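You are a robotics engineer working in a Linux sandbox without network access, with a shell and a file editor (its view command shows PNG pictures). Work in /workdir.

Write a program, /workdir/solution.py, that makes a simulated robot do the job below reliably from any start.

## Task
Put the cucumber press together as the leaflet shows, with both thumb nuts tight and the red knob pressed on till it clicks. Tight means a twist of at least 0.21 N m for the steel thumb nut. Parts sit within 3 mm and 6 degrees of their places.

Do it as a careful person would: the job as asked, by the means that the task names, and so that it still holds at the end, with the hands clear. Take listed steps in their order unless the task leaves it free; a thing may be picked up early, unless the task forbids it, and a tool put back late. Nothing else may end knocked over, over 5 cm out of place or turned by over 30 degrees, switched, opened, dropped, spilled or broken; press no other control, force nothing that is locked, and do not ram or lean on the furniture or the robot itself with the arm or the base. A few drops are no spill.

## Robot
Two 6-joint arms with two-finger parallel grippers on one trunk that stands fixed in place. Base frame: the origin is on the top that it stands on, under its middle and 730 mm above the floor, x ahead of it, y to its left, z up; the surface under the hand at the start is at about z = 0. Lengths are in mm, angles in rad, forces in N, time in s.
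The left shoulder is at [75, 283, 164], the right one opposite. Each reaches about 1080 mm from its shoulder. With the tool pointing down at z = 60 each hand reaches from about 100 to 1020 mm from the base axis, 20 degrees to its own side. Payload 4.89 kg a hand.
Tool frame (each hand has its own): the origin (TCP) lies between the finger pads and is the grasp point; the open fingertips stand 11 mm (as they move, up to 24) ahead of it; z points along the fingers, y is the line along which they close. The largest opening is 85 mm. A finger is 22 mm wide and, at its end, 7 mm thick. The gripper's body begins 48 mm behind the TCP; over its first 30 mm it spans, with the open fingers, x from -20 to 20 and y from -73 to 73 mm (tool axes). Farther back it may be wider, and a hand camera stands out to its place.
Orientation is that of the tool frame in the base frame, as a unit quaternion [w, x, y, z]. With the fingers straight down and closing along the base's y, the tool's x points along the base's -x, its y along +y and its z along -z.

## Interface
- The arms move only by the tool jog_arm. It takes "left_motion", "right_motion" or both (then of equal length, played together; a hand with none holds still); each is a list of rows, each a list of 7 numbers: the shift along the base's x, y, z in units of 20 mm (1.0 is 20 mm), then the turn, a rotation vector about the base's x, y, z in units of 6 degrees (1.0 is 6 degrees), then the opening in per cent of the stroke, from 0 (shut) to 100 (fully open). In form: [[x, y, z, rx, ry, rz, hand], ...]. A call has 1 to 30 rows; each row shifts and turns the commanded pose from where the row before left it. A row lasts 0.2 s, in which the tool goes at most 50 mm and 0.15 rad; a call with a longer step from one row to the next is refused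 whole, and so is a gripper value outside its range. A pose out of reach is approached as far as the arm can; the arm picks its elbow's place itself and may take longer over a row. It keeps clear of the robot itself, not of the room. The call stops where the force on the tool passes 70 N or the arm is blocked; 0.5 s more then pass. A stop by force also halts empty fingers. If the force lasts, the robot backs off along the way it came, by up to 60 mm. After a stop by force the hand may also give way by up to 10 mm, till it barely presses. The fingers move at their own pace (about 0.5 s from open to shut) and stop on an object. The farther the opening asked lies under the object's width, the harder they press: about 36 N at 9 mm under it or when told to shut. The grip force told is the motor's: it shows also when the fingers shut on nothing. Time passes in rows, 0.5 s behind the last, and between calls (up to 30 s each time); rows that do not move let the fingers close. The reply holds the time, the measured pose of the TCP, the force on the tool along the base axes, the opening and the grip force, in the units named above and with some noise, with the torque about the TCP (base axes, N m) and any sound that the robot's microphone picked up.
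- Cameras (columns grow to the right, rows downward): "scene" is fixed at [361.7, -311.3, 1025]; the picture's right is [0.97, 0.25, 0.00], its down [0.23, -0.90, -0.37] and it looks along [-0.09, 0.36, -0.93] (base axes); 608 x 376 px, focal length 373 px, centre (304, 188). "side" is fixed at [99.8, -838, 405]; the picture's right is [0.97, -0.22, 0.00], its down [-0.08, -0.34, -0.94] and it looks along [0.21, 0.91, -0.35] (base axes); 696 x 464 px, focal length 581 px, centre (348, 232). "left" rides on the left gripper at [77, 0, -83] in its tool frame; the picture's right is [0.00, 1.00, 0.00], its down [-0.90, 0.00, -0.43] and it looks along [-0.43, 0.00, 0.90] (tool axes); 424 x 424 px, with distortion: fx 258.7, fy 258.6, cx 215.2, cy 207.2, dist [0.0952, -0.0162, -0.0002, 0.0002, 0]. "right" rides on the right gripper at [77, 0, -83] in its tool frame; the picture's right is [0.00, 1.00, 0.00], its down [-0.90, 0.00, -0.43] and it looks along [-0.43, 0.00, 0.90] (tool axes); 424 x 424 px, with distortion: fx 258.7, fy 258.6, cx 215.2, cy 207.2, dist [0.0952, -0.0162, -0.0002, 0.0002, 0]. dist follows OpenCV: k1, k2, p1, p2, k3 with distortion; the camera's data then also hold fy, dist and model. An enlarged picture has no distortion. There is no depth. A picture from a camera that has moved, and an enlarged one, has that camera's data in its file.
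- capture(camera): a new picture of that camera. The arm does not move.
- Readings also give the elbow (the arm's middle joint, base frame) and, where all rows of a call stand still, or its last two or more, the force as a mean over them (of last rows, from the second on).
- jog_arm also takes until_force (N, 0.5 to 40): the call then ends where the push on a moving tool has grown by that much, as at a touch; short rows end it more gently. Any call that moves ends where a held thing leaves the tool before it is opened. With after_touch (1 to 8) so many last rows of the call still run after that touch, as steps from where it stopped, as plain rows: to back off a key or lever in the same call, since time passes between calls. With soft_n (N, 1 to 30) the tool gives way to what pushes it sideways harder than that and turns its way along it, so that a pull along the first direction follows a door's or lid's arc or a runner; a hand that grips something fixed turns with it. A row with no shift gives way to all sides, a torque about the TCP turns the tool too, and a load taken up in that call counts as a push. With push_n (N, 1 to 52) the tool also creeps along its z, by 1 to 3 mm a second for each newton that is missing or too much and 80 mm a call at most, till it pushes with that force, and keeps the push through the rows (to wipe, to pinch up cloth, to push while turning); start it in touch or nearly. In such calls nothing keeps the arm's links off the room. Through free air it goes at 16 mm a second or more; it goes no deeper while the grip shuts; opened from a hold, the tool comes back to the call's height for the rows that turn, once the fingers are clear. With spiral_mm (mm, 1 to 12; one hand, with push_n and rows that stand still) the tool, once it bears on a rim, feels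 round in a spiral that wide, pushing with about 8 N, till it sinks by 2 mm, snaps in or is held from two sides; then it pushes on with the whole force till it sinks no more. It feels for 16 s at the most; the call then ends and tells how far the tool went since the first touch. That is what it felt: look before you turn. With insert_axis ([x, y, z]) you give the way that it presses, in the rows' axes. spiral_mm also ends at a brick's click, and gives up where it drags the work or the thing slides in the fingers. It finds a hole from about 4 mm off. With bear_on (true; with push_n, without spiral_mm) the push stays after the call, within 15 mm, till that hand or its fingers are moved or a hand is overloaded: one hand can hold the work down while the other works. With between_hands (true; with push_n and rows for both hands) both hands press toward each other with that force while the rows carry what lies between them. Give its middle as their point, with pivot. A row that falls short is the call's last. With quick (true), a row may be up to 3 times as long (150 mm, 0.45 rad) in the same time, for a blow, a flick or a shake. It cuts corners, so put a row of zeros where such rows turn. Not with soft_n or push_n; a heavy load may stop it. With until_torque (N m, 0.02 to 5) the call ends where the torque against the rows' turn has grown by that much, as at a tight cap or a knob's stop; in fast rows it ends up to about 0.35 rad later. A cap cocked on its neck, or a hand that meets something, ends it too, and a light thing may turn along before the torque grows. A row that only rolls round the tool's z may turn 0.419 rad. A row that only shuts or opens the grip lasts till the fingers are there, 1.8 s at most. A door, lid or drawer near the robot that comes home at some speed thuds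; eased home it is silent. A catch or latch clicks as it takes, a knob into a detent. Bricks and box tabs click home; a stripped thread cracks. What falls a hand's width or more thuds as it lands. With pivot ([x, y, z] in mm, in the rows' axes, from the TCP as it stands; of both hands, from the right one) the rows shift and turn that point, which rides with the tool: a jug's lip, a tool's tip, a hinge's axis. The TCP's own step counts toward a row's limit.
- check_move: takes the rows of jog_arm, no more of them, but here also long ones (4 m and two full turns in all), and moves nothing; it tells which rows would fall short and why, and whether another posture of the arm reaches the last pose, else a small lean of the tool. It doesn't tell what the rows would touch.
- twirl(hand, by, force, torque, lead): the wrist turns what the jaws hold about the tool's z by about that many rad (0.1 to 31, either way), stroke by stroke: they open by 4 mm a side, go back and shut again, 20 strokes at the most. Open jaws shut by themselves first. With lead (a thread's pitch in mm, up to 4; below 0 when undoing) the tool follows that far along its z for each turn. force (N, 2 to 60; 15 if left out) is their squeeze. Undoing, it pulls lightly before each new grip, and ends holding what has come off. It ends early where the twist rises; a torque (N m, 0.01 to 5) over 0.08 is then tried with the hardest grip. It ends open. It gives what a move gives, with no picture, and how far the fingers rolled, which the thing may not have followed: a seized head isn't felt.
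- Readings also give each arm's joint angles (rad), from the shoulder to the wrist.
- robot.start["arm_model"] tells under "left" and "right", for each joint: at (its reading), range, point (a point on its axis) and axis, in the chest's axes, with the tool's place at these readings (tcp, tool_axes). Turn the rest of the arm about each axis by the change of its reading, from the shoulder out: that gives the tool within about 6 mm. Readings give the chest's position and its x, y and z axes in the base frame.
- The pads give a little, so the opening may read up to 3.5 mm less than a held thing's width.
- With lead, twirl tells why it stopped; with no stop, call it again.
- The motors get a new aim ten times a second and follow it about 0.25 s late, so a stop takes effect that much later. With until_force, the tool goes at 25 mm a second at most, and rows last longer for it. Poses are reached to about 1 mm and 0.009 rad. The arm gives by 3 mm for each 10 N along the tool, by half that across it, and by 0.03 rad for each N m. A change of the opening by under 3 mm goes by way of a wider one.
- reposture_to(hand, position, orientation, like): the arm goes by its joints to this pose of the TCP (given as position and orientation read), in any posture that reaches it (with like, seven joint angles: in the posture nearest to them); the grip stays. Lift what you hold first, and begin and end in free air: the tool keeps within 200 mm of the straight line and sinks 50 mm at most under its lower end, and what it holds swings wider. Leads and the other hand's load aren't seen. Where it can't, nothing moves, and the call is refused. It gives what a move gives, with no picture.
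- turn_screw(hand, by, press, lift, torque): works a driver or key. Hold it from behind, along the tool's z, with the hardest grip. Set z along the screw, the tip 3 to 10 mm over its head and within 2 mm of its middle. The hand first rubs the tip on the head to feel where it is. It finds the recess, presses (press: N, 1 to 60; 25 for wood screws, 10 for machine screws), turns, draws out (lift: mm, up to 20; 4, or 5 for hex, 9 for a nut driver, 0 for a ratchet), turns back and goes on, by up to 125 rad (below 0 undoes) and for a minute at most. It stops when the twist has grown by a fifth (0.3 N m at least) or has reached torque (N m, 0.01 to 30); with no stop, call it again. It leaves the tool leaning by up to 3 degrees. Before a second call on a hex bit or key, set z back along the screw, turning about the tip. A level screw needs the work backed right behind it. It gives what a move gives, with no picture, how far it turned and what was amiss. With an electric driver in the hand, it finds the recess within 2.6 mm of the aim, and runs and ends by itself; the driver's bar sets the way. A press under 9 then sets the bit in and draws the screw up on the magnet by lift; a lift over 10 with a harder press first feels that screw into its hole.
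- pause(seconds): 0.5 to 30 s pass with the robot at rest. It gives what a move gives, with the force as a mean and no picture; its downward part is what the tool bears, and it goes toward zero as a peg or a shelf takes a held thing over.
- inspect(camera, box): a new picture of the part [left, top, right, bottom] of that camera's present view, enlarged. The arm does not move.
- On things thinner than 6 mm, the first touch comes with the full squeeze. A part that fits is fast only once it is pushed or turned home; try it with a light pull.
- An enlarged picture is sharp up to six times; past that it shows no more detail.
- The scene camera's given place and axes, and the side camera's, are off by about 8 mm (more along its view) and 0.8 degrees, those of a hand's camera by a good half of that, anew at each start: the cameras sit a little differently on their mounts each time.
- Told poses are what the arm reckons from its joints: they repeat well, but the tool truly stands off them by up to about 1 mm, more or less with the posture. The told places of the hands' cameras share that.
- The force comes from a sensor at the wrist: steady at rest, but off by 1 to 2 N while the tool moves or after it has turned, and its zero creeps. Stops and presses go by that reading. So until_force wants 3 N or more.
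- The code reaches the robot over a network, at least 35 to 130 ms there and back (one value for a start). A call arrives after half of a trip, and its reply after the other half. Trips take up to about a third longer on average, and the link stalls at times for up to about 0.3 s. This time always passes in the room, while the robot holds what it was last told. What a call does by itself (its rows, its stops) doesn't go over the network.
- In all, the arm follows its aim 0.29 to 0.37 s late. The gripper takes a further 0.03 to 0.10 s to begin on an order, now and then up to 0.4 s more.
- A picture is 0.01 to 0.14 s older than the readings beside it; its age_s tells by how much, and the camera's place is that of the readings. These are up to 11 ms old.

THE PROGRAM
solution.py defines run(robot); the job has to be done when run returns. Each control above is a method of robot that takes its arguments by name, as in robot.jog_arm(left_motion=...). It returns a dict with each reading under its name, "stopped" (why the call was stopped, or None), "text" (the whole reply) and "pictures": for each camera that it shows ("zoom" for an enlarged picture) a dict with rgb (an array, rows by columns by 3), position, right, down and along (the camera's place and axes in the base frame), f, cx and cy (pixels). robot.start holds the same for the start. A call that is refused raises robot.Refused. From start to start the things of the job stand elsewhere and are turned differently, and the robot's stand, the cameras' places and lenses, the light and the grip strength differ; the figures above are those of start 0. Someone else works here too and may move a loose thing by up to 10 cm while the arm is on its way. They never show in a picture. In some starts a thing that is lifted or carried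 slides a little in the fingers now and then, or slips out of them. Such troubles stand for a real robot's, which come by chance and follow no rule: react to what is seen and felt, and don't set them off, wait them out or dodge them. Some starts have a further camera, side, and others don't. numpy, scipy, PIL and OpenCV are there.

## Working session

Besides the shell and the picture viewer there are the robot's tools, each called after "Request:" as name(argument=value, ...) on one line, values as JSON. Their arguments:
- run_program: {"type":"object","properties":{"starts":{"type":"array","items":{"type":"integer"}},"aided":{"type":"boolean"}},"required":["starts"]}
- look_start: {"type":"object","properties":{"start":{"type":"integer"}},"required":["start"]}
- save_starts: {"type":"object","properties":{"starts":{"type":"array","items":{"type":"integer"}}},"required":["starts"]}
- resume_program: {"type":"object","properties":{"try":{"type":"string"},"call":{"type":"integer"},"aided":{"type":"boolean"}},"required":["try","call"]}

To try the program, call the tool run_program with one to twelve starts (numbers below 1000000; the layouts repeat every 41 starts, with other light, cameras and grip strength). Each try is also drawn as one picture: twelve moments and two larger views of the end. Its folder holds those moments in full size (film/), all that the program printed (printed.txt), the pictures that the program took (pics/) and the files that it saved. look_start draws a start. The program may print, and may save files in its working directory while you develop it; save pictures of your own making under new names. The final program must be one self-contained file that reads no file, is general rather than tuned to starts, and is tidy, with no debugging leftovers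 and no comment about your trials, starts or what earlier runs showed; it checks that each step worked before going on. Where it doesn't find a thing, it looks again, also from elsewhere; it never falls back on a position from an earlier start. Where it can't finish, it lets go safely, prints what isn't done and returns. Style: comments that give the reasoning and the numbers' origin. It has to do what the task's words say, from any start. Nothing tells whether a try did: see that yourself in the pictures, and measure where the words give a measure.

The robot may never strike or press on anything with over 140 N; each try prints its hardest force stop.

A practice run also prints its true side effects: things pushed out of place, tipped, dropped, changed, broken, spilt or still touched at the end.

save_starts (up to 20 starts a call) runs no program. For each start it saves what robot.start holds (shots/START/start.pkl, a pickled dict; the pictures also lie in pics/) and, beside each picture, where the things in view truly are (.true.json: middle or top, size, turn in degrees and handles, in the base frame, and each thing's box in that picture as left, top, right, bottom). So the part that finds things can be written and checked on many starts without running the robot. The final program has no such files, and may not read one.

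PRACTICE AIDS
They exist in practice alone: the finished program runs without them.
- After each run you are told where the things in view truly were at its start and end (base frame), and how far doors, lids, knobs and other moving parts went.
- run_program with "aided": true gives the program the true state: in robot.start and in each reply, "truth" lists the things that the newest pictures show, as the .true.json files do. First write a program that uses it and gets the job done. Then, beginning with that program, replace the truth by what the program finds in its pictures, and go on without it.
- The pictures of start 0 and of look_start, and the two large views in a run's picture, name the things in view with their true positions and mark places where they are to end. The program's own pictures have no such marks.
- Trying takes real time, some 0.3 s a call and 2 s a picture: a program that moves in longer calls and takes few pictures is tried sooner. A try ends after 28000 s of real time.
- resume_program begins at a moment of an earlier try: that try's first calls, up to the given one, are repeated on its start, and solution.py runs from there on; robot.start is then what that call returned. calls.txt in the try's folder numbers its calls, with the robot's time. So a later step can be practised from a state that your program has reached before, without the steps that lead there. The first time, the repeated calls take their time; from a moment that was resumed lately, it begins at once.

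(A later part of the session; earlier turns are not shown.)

```bash
cd /workdir && cut -c1-220 runs/014_start3/log.txt | head -70; wc -l dev/src/*.py
```

```text
['stopped', 'text', 'time', 'left_position', 'left_orientation', 'left_contact_force', 'left_moment', 'left_width', 'left_grasp_force', 'left_joint angles', 'left_elbow', 'right_position', 'right_orientation', 'right_con
1 grip 345.0 [229.5, -54.5, 173.8] [0.0, -0.245, 0.97, -0.002] F [-0.1, 0.0, 0.2] M [0.01, -0.04, 0.01] w 38.1 0.0  []
2 turn -2.31 j6 -2.00 346.9 [229.5, -54.8, 172.3] [-0.003, 0.986, -0.169, 0.004] F [3.5, 1.4, -1.4] M [-0.26, 0.67, -0.15] w 38.1 0.1  []
    [('base', [252.0, 1.0, 76.0], 68.0), (' nut', [230.0, -54.0, 154.0], -150.0)]
4 grip 348.0 [229.5, -54.5, 172.3] [-0.003, 0.985, -0.17, 0.004] F [3.6, 2.9, -1.2] M [-0.21, 0.64, -0.12] w 29.7 4.9  []
5 turn 4.00 j6 2.00 350.6 [229.9, -54.6, 171.6] [-0.003, 0.568, 0.823, 0.0] F [-2.9, 1.3, 1.7] M [0.34, -0.74, 0.18] w 29.1 4.7  []
6 grip 351.8 [229.8, -54.7, 171.4] [-0.003, 0.568, 0.823, 0.0] F [-3.8, -1.6, 1.8] M [0.27, -0.76, 0.13] w 38.1 0.2  []
    [('base', [252.0, 1.0, 76.0], 68.0), (' nut', [230.0, -55.0, 153.0], -20.0)]
8 turn -4.00 j6 -2.00 354.5 [229.8, -54.7, 171.1] [0.0, 0.985, -0.172, 0.002] F [3.4, 1.2, -1.6] M [-0.22, 0.66, -0.13] w 38.1 0.1  []
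9 grip 355.5 [229.9, -54.5, 171.3] [-0.001, 0.985, -0.173, 0.002] F [3.7, 2.5, -1.0] M [-0.19, 0.63, -0.15] w 30.0 6.2  []
10 turn 4.00 j6 2.00 358.2 [229.9, -54.4, 170.5] [-0.002, 0.567, 0.824, 0.0] F [-3.6, -1.3, 2.0] M [0.2, -0.75, 0.15] w 30.0 5.6  []
11 grip 359.0 [229.7, -55.5, 170.5] [-0.002, 0.566, 0.824, 0.0] F [-3.8, -1.1, 2.0] M [0.18, -0.75, 0.14] w 38.7 0.0  []
    [('base', [252.0, 1.0, 76.0], 68.0), (' nut', [230.0, -55.0, 152.0], 111.0)]
13 turn -4.00 j6 -2.00 361.7 [229.9, -54.6, 170.3] [-0.001, 0.985, -0.171, 0.002] F [3.4, 1.4, -1.8] M [-0.26, 0.67, -0.15] w 38.7 0.0  []
14 grip 362.8 [229.9, -54.5, 170.2] [-0.001, 0.985, -0.172, 0.002] F [3.4, 1.7, -1.7] M [-0.26, 0.67, -0.16] w 29.1 5.7  []
15 turn 4.00 j6 2.00 365.4 [229.8, -54.4, 169.4] [-0.003, 0.569, 0.823, 0.0] F [-3.2, 1.7, 2.1] M [0.25, -0.73, 0.18] w 28.8 4.9  []
16 grip 366.4 [229.8, -54.4, 169.4] [-0.003, 0.567, 0.824, 0.0] F [-3.5, -1.6, 2.1] M [0.26, -0.73, 0.15] w 38.7 0.1  []
    [('base', [252.0, 1.0, 76.0], 68.0), (' nut', [230.0, -55.0, 152.0], -114.0)]
18 turn -4.00 j6 -2.00 369.1 [229.8, -54.8, 169.1] [0.0, 0.985, -0.171, 0.002] F [3.8, 1.4, -1.3] M [-0.25, 0.72, -0.17] w 38.7 0.1  []
19 grip 370.2 [229.9, -54.5, 169.2] [0.0, 0.985, -0.171, 0.002] F [4.0, 2.5, -1.3] M [-0.23, 0.66, -0.15] w 30.0 6.5  []
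20 turn 4.00 j6 2.00 372.9 [229.5, -54.3, 168.3] [-0.003, 0.567, 0.824, 0.002] F [-3.5, 2.3, 1.9] M [0.24, -0.73, 0.18] w 30.0 6.2  []
21 grip 373.9 [229.6, -55.3, 168.4] [0.0, 0.567, 0.824, -0.001] F [-3.9, -1.1, 2.1] M [0.19, -0.75, 0.14] w 38.4 0.0  []
    [('base', [252.0, 1.0, 76.0], 68.0), (' nut', [230.0, -55.0, 151.0], 17.0)]
23 turn -4.00 j6 -2.00 376.6 [229.6, -55.1, 168.3] [-0.001, 0.986, -0.169, 0.001] F [3.5, 1.2, -1.5] M [-0.24, 0.67, -0.15] w 38.4 0.2  []
24 grip 377.6 [229.8, -54.5, 168.4] [-0.002, 0.985, -0.174, 0.001] F [3.7, 3.7, -1.2] M [-0.22, 0.6, -0.14] w 29.7 4.9  []
25 turn 4.00 j6 2.00 380.4 [229.8, -54.5, 167.9] [-0.002, 0.568, 0.823, 0.0] F [-3.4, -0.1, 1.6] M [0.28, -0.74, 0.18] w 28.8 2.9  []
26 grip 381.4 [229.8, -54.4, 167.9] [-0.002, 0.569, 0.823, 0.0] F [-3.5, -1.5, 1.8] M [0.25, -0.72, 0.14] w 38.7 0.1  []
    [('base', [252.0, 1.0, 76.0], 68.0), (' nut', [230.0, -55.0, 150.0], 157.0)]
28 turn -4.00 j6 -2.00 384.1 [229.9, -54.4, 167.6] [0.0, 0.985, -0.173, 0.001] F [3.6, 1.2, -1.6] M [-0.23, 0.69, -0.15] w 38.7 0.1  []
29 grip 385.2 [229.9, -54.5, 167.7] [0.0, 0.985, -0.172, 0.001] F [3.3, 0.8, -1.4] M [-0.27, 0.67, -0.15] w 30.0 5.7  []
30 turn 4.00 j6 2.00 387.8 [229.9, -54.5, 166.7] [-0.002, 0.567, 0.824, 0.0] F [-3.3, -1.0, 1.5] M [0.18, -0.71, 0.17] w 30.0 5.8  []
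31 grip 388.9 [229.9, -54.5, 166.7] [-0.003, 0.567, 0.824, 0.0] F [-3.6, -1.1, 1.7] M [0.19, -0.72, 0.15] w 38.4 0.2  []
    [('base', [252.0, 1.0, 76.0], 68.0), (' nut', [230.0, -55.0, 149.0], -72.0)]
33 turn -4.00 j6 -2.00 391.6 [229.9, -55.0, 166.4] [0.001, 0.986, -0.169, 0.002] F [3.4, 1.2, -1.7] M [-0.25, 0.64, -0.16] w 38.4 0.1  []
34 grip 392.6 [230.1, -54.6, 166.6] [0.0, 0.985, -0.174, 0.002] F [3.3, 1.6, -1.2] M [-0.25, 0.65, -0.15] w 29.7 4.3  []
35 turn 4.00 j6 2.00 395.4 [230.0, -54.6, 165.5] [-0.003, 0.567, 0.824, 0.001] F [-2.7, 0.4, 2.1] M [0.26, -0.71, 0.16] w 28.8 3.0  []
36 grip 396.4 [230.0, -54.6, 165.5] [-0.003, 0.567, 0.824, 0.001] F [-3.3, -1.4, 2.0] M [0.22, -0.68, 0.14] w 38.7 0.2  []
    [('base', [252.0, 1.0, 76.0], 68.0), (' nut', [230.0, -55.0, 149.0], 67.0)]
38 turn -4.00 j6 -2.00 399.1 [230.0, -54.6, 165.3] [-0.001, 0.985, -0.172, 0.002] F [3.4, 1.6, -1.7] M [-0.28, 0.66, -0.15] w 38.7 0.2  []
39 grip 400.2 [230.0, -54.6, 165.3] [-0.001, 0.985, -0.172, 0.002] F [3.5, 1.8, -1.6] M [-0.23, 0.64, -0.13] w 30.0 5.9  []
40 turn 4.00 j6 2.00 402.8 [229.7, -54.2, 164.7] [-0.002, 0.566, 0.825, 0.0] F [-3.5, -1.3, 1.9] M [0.21, -0.75, 0.15] w 30.0 6.2  []
41 grip 403.9 [229.7, -54.2, 164.6] [-0.002, 0.566, 0.825, 0.0] F [-3.8, -1.5, 1.9] M [0.24, -0.76, 0.16] w 38.4 0.1  []
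    [('base', [252.0, 1.0, 76.0], 68.0), (' nut', [230.0, -55.0, 148.0], -162.0)]
43 turn -4.00 j6 -2.00 406.6 [229.7, -54.2, 164.4] [0.0, 0.985, -0.172, 0.001] F [3.4, 1.1, -1.7] M [-0.21, 0.67, -0.16] w 38.4 0.1  []
44 grip 407.6 [229.7, -54.3, 164.4] [0.0, 0.985, -0.171, 0.001] F [3.2, 0.6, -1.5] M [-0.22, 0.67, -0.14] w 29.7 3.7  []
45 turn 4.00 j6 2.00 410.3 [230.0, -54.5, 163.4] [-0.001, 0.566, 0.825, 0.0] F [-3.5, -1.5, 1.9] M [0.24, -0.73, 0.14] w 28.8 2.8  []
46 grip 411.3 [230.0, -54.5, 163.4] [-0.001, 0.566, 0.825, 0.0] F [-3.5, -1.5, 1.7] M [0.24, -0.7, 0.16] w 38.7 0.0  []
    [('base', [252.0, 1.0, 76.0], 68.0), (' nut', [230.0, -55.0, 147.0], -23.0)]
48 turn -4.00 j6 -2.00 414.0 [230.0, -54.4, 163.2] [-0.003, 0.985, -0.172, 0.002] F [3.6, 1.4, -1.6] M [-0.25, 0.69, -0.14] w 38.7 0.0  []
49 grip 415.1 [229.9, -54.6, 163.2] [-0.002, 0.985, -0.172, 0.002] F [3.3, 0.6, -1.5] M [-0.27, 0.69, -0.15] w 30.0 5.9  []
50 turn 4.00 j6 2.00 417.7 [229.8, -54.8, 163.1] [0.001, 0.568, 0.823, -0.001] F [-1.9, 0.2, 1.6] M [0.24, -0.7, 0.15] w 30.0 6.5  []
51 grip 418.8 [229.8, -54.8, 163.1] [0.001, 0.567, 0.824, 0.0] F [-3.5, -1.5, 1.7] M [0.25, -0.71, 0.15] w 38.4 0.0  []
    [('base', [252.0, 1.0, 76.0], 68.0), (' nut', [230.0, -55.0, 147.0], -162.0)]
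53 turn -4.00 j6 -2.00 421.4 [229.7, -54.7, 163.3] [-0.001, 0.985, -0.172, 0.0] F [3.6, 1.2, -1.8] M [-0.23, 0.69, -0.14] w 38.4 0.0  []
54 grip 422.5 [229.8, -54.6, 163.4] [-0.001, 0.985, -0.172, 0.0] F [3.9, 1.9, -1.4] M [-0.23, 0.68, -0.16] w 29.7 4.5  []
55 turn 4.00 j6 2.00 425.8 [229.4, -54.8, 163.2] [-0.002, 0.566, 0.825, 0.0] F [-4.6, -1.3, 1.7] M [0.25, -0.76, 0.17] w 29.7 5.2  []
56 grip 426.8 [229.4, -54.8, 163.2] [-0.002, 0.566, 0.825, 0.0] F [-4.0, -1.4, 1.6] M [0.23, -0.76, 0.15] w 38.1 0.1  []
    [('base', [252.0, 1.0, 76.0], 68.0), (' nut', [229.0, -55.0, 147.0], -166.0)]
58 turn -4.00 j6 -2.00 429.5 [229.4, -54.7, 163.0] [0.001, 0.985, -0.17, 0.001] F [3.3, 1.1, -1.4] M [-0.22, 0.65, -0.15] w 38.4 0.0  []
59 grip 430.6 [229.4, -54.6, 163.0] [0.0, 0.985, -0.171, 0.001] F [3.6, 1.7, -1.4] M [-0.17, 0.64, -0.15] w 30.0 5.3  []
60 turn 4.00 j6 2.00 433.2 [229.3, -55.0, 163.0] [-0.002, 0.566, 0.824, 0.0] F [-3.9, -1.5, 1.8] M [0.25, -0.74, 0.15] w 29.7 3.8  []
61 grip 434.4 [229.3, -54.9, 163.0] [-0.002, 0.566, 0.824, 0.0] F [-3.4, -1.5, 1.7] M [0.24, -0.69, 0.12] w 38.1 0.1  []
    [('base', [252.0, 1.0, 76.0], 68.0), (' nut', [229.0, -55.0, 147.0], -168.0)]
63 turn -4.00 j6 -2.00 437.1 [229.2, -55.1, 163.7] [-0.001, 0.985, -0.171, 0.001] F [3.4, 1.2, -1.8] M [-0.23, 0.66, -0.15] w 38.1 0.1  []
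64 grip 438.2 [229.3, -54.9, 163.8] [-0.001, 0.985, -0.172, 0.001] F [3.9, 2.1, -1.4] M [-0.18, 0.68, -0.16] w 30.0 5.3  []
65 turn 4.00 j6 -0.09 440.0 [229.0, -54.7, 162.9] [-0.003, -0.428, 0.904, -0.002] F [1.6, 0.5, -0.3] M [-0.05, 0.32, 0.01] w 29.7 5.1 STOP ['stopped in row 7 (right hand): the held thing left the tool; the commanded pose
66 grip 441.1 [229.2, -54.6, 162.8] [-0.002, -0.444, 0.896, -0.002] F [0.9, 0.2, -0.3] M [-0.06, 0.17, -0.04] w 38.4 0.1  []
    [('base', [252.0, 0.0, 76.0], 68.0), (' nut', [229.0, -55.0, 147.0], -168.0)]
68 turn -2.00 j6 -2.12 442.7 [229.1, -54.6, 162.7] [0.0, 0.994, -0.109, 0.002] F [3.6, 1.2, -1.4] M [-0.24, 0.7, -0.16] w 38.4 0.0  []
69 grip 444.0 [229.2, -54.6, 162.6] [0.0, 0.994, -0.111, 0.003] F [3.4, 1.3, -1.5] M [-0.25, 0.67, -0.16] w 38.4 0.0  []
   64 dev/src/a_head.py
   61 dev/src/b_parts.py
  199 dev/src/c_vision.py
  173 dev/src/d_arm.py
  330 dev/src/e_job.py
  827 total
```

```bash
cd /workdir && cat dev/n1.py; cat dev/src/a_head.py dev/src/b_parts.py
```

```text
def run(robot):
    x=X(robot);h='right';log([k for k in robot.start])
    def turn(a,dz=0,step=.4,still=0,**k):
        n=int(np.ceil(abs(a)/step));o=x.call('jog_arm',right_motion=[[0,0,dz/n/20,0,0,-np.degrees(a)/n/6,x.open[h]]]*n+[[0]*6+[x.open[h]]]*still,**k);x.show(h,'turn %.2f j6 %.2f'%(a,o['right_joint angles'][6]));return o
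    def pic():
        o=x.call('inspect',camera=h,box=[150,220,290,360]);log('   ',[(t['name'][-4:],t['centre'],t['yaw']) for t in o['truth'] if t['name'][-4:] in(' nut','base') and t['centre'][2]>50])
    x.grip(h,45);turn(-2-x.last['right_joint angles'][6],1.5);pic()
    for i in range(13):
        x.grip(h,27/.85);turn(4,-.8 if i<9 else 0);x.grip(h,45);pic();turn(-4 if i<12 else -2)
    for k in range(2):
        x.grip(h,45,3);x.grip(h,0);x.grip(h,0,3)
        for i in range(12): turn(.05,still=3)
        x.grip(h,45);x.grip(h,45,3);pic();turn(-.6)
    x.grip(h,0)
    for i in range(12): turn(-.02,still=3)
    x.grip(h,45);x.grip(h,45,3);pic()
"""Assemble the cucumber press."""
from dataclasses import dataclass, field

import cv2
import numpy as np
from scipy.optimize import least_squares
from scipy.spatial.transform import Rotation


# ---------------------------------------------------------------- geometry

def pose(place=(0, 0, 0), turn=(0, 0, 0)):
    """A 4 x 4 pose from a place and a rotation vector."""
    matrix = np.eye(4)
    matrix[:3, :3] = cv2.Rodrigues(np.array(turn, float))[0]
    matrix[:3, 3] = place
    return matrix


def upright(place, yaw=0.0):
    return pose(place, (0, 0, yaw))


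def raised(frame, by):
    return pose((0, 0, by)) @ frame


def apply(frame, points):
    return np.asarray(points, float) @ frame[:3, :3].T + frame[:3, 3]


def turn_of(frame):
    return Rotation.from_matrix(frame[:3, :3]).as_rotvec()


def yaw_of(frame):
    """Heading of a frame, told by its y axis (for a tool, the line along which it closes)."""
    return np.arctan2(-frame[0, 1], frame[1, 1])


def tilt_of(frame):
    return np.arccos(np.clip(frame[2, 2], -1, 1))


def wrap(angle):
    return (angle + np.pi) % (2 * np.pi) - np.pi


def heading(angle):
    return np.stack([np.cos(angle), np.sin(angle), np.zeros_like(angle)], -1)


def angles(count, span=2 * np.pi):
    return np.arange(count) * span / count


def grid(xs, ys, zs=(0,)):
    return np.stack(np.meshgrid(xs, ys, zs), -1).reshape(-1, 3).astype(float)


inv = np.linalg.inv
norm = np.linalg.norm


# ------------------------------------------------------------------- parts

# A tint is a set of weights on log R, log G and log B. Each edge names the tints of which
# one is higher just inside it than just outside.
STEEL, NOT_STEEL = (-0.65, 0.0, 1.0), (0.65, 0.0, -1.0)
GREEN, RED = (-1.0, 1.0, 0.0), (1.0, -1.0, 0.0)
BRIGHT, DARK = (0.15, 0.2, 0.25), (-0.15, -0.2, -0.25)
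YELLOW = (0.0, 1.1, -0.6)


def rings(*circles, x=0.0):
    """Points on level circles, each given as (radius, height)."""
    return np.concatenate([r * heading(angles(48)) + (x, 0, z) for r, z in circles])


def slab(length, width, *heights):
    return grid((-length / 2, length / 2), (-width / 2, width / 2), heights)


@dataclass(eq=False)
class Part:
    """A part in its own frame: z up from the middle of its foot, x along a bar."""
    name: str
    edges: list         # each: points whose convex outline shows in a picture, then its tints
    body: np.ndarray    # points whose convex hull holds the part
    width: float = 0    # where it is gripped
    tips: float = 0     # height of the fingertips over its foot in that grip
    seat: float = 0     # height of its foot in the finished press
    entry: float = 0    # height of its foot where it first can touch the press
    bar: bool = False   # oblong, so that its heading matters

    @property
    def height(self):
        return self.body[:, 2].max()


POSTS = (-60.0, 60.0)
STUDS = [(rings((3.2, 153), x=x), STEEL, BRIGHT) for x in POSTS]
PIN = [(rings((3.0, 94)), STEEL), (rings((7, 82)), STEEL, DARK)]
PLATE = np.concatenate([slab(170, 106, 2, 10), slab(166, 110, 2, 10), slab(167, 107, 0, 12)])
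DOME = rings((18, 0), (21, 6), (21, 14), (18, 21), (10, 25), (3, 26))

BASE = Part('base', [(PLATE, GREEN)], PLATE, bar=True)
CUP = Part('juice cup', [(rings((26, 0), (28, 2), (28, 25.5)), YELLOW)],
           rings((28, 0), (28, 26)), width=56, tips=9, seat=12, entry=18)
SHELF = Part('shelf', [(slab(152, 56, 6), STEEL), (rings((18.5, 6)), NOT_STEEL, DARK),
                       *[(rings((7.75, 6), x=x), NOT_STEEL, DARK) for x in POSTS]],
             slab(152, 56, 0, 6), width=56, tips=-3, seat=52, entry=153, bar=True)
STRAINER = Part('strainer', [(rings((29, 16), (29, 26)), STEEL), (rings((24, 32)), STEEL)],
                rings((8, 0), (29, 16), (29, 32)), width=58, tips=18, seat=42, entry=58)
BARREL = Part('barrel', [(rings((28.7, 60)), STEEL), (rings((26, 58.5)), DARK)],
              rings((29, 0), (29, 60)), width=58, tips=30, seat=68, entry=74)
PLUNGER = Part('plunger', [(rings((25.5, 2), (25.5, 14)), STEEL)],
               rings((25.5, 0), (25.5, 14), (7, 94)), width=14, tips=59, seat=74, entry=128)
YOKE = Part('yoke', [(slab(152, 34, 0, 10), GREEN)],
            slab(152, 34, 0, 10), width=34, tips=-2, seat=129, entry=168, bar=True)
NUT = Part('thumb nut', [(rings((13.7, 16)), STEEL), (rings((4.3, 16)), DARK)],
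           rings((10, 0), (15, 5), (15, 16)), width=30, tips=4, seat=147, entry=153)
KNOB = Part('knob', [(DOME, RED)], DOME, width=42, tips=4, seat=156, entry=168)
```

```bash
cd /workdir && head -1 runs/014_start3/log.txt | cut -c200-; sed -n '71,200p' runs/014_start3/log.txt | sed -E 's/\[[-0-9., ]+\] (\[[-0-9., ]+\]) F/\1 F/' | cut -c1-150
```

```text
entation', 'right_contact_force', 'right_moment', 'right_width', 'right_grasp_force', 'right_joint angles', 'right_elbow', "right joints allow a turn about the tool's z of", 'chest position', 'chest axes', 'truth', 'pictures', 'arm_model']
70 grip 445.0 [0.0, 0.994, -0.111, 0.003] F [4.1, 0.2, -1.6] M [-0.39, 0.74, -0.15] w 29.7 24.0  []
71 grip 446.3 [0.001, 0.994, -0.111, 0.003] F [4.0, 0.3, -1.3] M [-0.39, 0.7, -0.09] w 29.7 23.5  []
72 turn 0.05 j6 -2.07 447.7 [0.001, 0.991, -0.133, 0.002] F [3.7, 1.2, -1.5] M [-0.3, 0.72, -0.04] w 29.7 23.8  []
73 turn 0.05 j6 -2.02 450.0 [0.0, 0.987, -0.16, 0.002] F [1.8, 0.3, -1.4] M [-0.11, 0.58, -0.09] w 30.0 23.6  []
74 turn 0.05 j6 -1.97 451.5 [0.0, 0.983, -0.183, 0.002] F [2.9, 0.3, -1.5] M [-0.17, 0.67, -0.08] w 30.0 23.6  []
75 turn 0.05 j6 -1.92 452.9 [0.001, 0.978, -0.209, 0.003] F [2.8, 0.9, -1.4] M [-0.24, 0.66, -0.1] w 29.7 24.1  []
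76 turn 0.05 j6 -1.87 454.4 [0.0, 0.973, -0.231, 0.002] F [2.4, 0.6, -1.5] M [-0.12, 0.58, -0.13] w 29.7 23.8  []
77 turn 0.05 j6 -1.82 456.0 [0.0, 0.966, -0.258, 0.002] F [3.8, 2.1, -1.4] M [-0.32, 0.63, -0.2] w 29.1 24.0  []
78 turn 0.05 j6 -1.78 457.4 [0.0, 0.96, -0.279, 0.002] F [2.2, 0.4, -1.5] M [-0.21, 0.62, -0.04] w 29.1 24.0  []
79 turn 0.05 j6 -1.73 458.9 [0.0, 0.953, -0.302, 0.002] F [4.3, 2.0, -1.3] M [-0.3, 0.75, 0.03] w 28.8 23.6  []
80 turn 0.05 j6 -1.68 460.3 [0.0, 0.946, -0.324, 0.002] F [1.9, -0.9, 0.5] M [-0.12, 0.58, 0.1] w 29.1 23.5  []
81 turn 0.05 j6 -1.63 461.9 [0.001, 0.937, -0.35, 0.002] F [1.9, -0.1, 0.2] M [-0.18, 0.57, 0.06] w 29.7 24.0  []
82 turn 0.05 j6 -1.58 463.4 [0.001, 0.928, -0.372, 0.002] F [4.1, 2.6, -1.6] M [-0.27, 0.66, 0.06] w 29.7 23.5  []
83 turn 0.05 j6 -1.52 465.7 [0.001, 0.918, -0.396, 0.002] F [3.9, 1.8, -1.2] M [-0.23, 0.6, -0.01] w 29.7 23.5  []
84 grip 466.9 [0.001, 0.917, -0.4, 0.002] F [3.2, 1.1, -1.3] M [-0.2, 0.62, -0.14] w 38.7 0.1  []
85 grip 468.2 [0.001, 0.917, -0.4, 0.002] F [3.3, 1.3, -1.3] M [-0.24, 0.63, -0.14] w 38.7 0.0  []
    [('base', [252.0, 0.0, 76.0], 68.0), (' nut', [229.0, -55.0, 147.0], -170.0)]
87 turn -0.60 j6 -2.12 469.4 [0.0, 0.994, -0.111, 0.002] F [3.5, 1.3, -1.5] M [-0.24, 0.68, -0.15] w 38.7 0.1  []
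88 grip 470.6 [0.0, 0.994, -0.11, 0.002] F [3.3, 1.5, -1.7] M [-0.27, 0.66, -0.15] w 38.7 0.1  []
89 grip 471.6 [0.001, 0.994, -0.11, 0.002] F [3.9, 2.2, -1.6] M [-0.3, 0.67, -0.12] w 29.7 23.8  []
90 grip 472.9 [0.001, 0.994, -0.11, 0.002] F [2.6, 0.4, 0.2] M [-0.29, 0.76, -0.12] w 29.7 24.0  []
91 turn 0.05 j6 -2.08 474.3 [0.0, 0.991, -0.132, 0.002] F [4.5, 2.4, -1.5] M [-0.34, 0.77, 0.02] w 29.7 23.8  []
92 turn 0.05 j6 -2.03 475.8 [0.0, 0.988, -0.157, 0.002] F [4.1, 1.6, -1.5] M [-0.29, 0.75, -0.02] w 30.0 24.5  []
93 turn 0.05 j6 -1.97 477.2 [0.0, 0.983, -0.182, 0.002] F [2.5, 0.3, -0.3] M [-0.21, 0.7, -0.03] w 30.0 23.5  []
94 turn 0.05 j6 -1.92 478.7 [0.0, 0.978, -0.208, 0.001] F [3.9, 1.8, -1.3] M [-0.24, 0.65, -0.03] w 30.0 23.7  []
95 turn 0.05 j6 -1.87 480.1 [0.0, 0.972, -0.233, 0.001] F [3.7, 2.1, -1.7] M [-0.34, 0.7, -0.11] w 29.7 23.9  []
96 turn 0.05 j6 -1.83 481.6 [0.0, 0.967, -0.255, 0.001] F [2.8, 0.7, -0.9] M [-0.15, 0.62, -0.16] w 29.7 23.9  []
97 turn 0.05 j6 -1.77 483.0 [0.0, 0.96, -0.281, 0.001] F [4.2, 2.3, -1.2] M [-0.41, 0.69, -0.16] w 29.1 23.4  []
98 turn 0.05 j6 -1.73 484.5 [0.0, 0.953, -0.302, 0.001] F [2.7, 1.0, -0.8] M [-0.19, 0.56, 0.0] w 28.8 23.7  []
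99 turn 0.05 j6 -1.68 485.9 [0.0, 0.946, -0.325, 0.001] F [3.6, 1.7, -1.3] M [-0.18, 0.55, 0.12] w 29.1 24.1  []
100 turn 0.05 j6 -1.63 487.4 [0.0, 0.938, -0.348, 0.001] F [3.7, 2.3, -1.5] M [-0.32, 0.75, 0.08] w 29.1 23.7  []
101 turn 0.05 j6 -1.58 488.8 [0.001, 0.928, -0.372, 0.0] F [3.2, 1.8, -1.3] M [-0.22, 0.55, 0.07] w 29.7 23.6  []
102 turn 0.05 j6 -1.53 490.3 [0.001, 0.918, -0.396, 0.0] F [3.0, 1.5, -1.1] M [-0.19, 0.53, 0.02] w 29.7 23.8  []
103 grip 491.3 [0.001, 0.917, -0.4, 0.0] F [3.2, 1.3, -1.4] M [-0.23, 0.63, -0.15] w 38.7 0.1  []
104 grip 492.8 [0.001, 0.917, -0.4, 0.0] F [3.0, 1.5, -1.6] M [-0.26, 0.6, -0.15] w 38.7 0.1  []
    [('base', [252.0, 0.0, 76.0], 67.0), (' nut', [229.0, -55.0, 147.0], -172.0)]
106 turn -0.60 j6 -2.13 493.9 [0.001, 0.994, -0.106, 0.001] F [3.4, 1.3, -1.6] M [-0.23, 0.66, -0.16] w 38.7 0.0  []
107 grip 494.9 [0.002, 0.994, -0.11, 0.001] F [3.9, 0.9, -1.5] M [-0.37, 0.7, -0.03] w 29.7 23.2  []
108 turn -0.02 j6 -2.14 496.4 [0.002, 0.995, -0.099, -0.001] F [-0.4, -0.5, 0.1] M [-0.18, 0.68, -0.11] w 29.1 23.9  []
109 turn -0.02 j6 -2.16 497.8 [0.002, 0.996, -0.091, 0.0] F [4.8, 1.7, -1.5] M [-0.35, 0.75, -0.13] w 29.1 23.5  []
110 turn -0.02 j6 -2.18 499.3 [0.002, 0.997, -0.08, 0.0] F [2.7, 0.8, -0.5] M [-0.13, 0.6, -0.22] w 29.1 24.1  []
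111 turn -0.02 j6 -2.20 500.8 [0.002, 0.997, -0.072, 0.0] F [4.6, 2.9, -1.4] M [-0.4, 0.72, -0.19] w 29.1 23.9  []
112 turn -0.02 j6 -2.22 502.2 [0.002, 0.998, -0.061, 0.0] F [2.4, 0.0, 0.6] M [-0.16, 0.69, -0.31] w 28.8 24.1  []
113 turn -0.02 j6 -2.24 503.6 [0.002, 0.999, -0.053, 0.0] F [2.6, 0.9, -0.4] M [-0.11, 0.68, -0.35] w 28.8 23.2  []
114 turn -0.02 j6 -2.26 505.1 [0.002, 0.999, -0.041, 0.001] F [4.1, 2.9, -1.6] M [-0.34, 0.65, -0.31] w 28.8 23.8  []
115 turn -0.02 j6 -2.28 506.6 [0.002, 1.0, -0.031, 0.001] F [2.8, 0.3, -0.5] M [-0.11, 0.64, -0.43] w 29.1 23.4  []
116 turn -0.02 j6 -2.29 508.0 [0.002, 1.0, -0.024, 0.001] F [2.9, 0.1, 0.2] M [-0.18, 0.65, -0.46] w 29.1 24.3  []
117 turn -0.02 j6 -2.32 509.4 [0.002, 1.0, -0.012, 0.001] F [3.2, 1.7, -1.5] M [-0.46, 0.61, -0.24] w 29.1 23.7  []
118 turn -0.02 j6 -2.34 510.9 [0.002, 1.0, -0.001, 0.001] F [2.8, 0.0, 0.3] M [-0.15, 0.69, -0.36] w 29.1 23.5  []
119 turn -0.02 j6 -2.35 512.3 [0.002, 1.0, 0.007, 0.001] F [3.7, 2.9, -1.3] M [-0.29, 0.71, -0.37] w 29.1 24.1  []
120 grip 513.4 [0.002, 1.0, 0.011, 0.001] F [3.4, 1.5, -1.5] M [-0.28, 0.66, -0.17] w 38.1 0.1  []
121 grip 514.6 [0.002, 1.0, 0.011, 0.001] F [3.5, 1.4, -1.3] M [-0.25, 0.68, -0.16] w 38.1 0.1  []
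    [('base', [252.0, 0.0, 76.0], 67.0), (' nut', [229.0, -55.0, 147.0], -167.0)]
```

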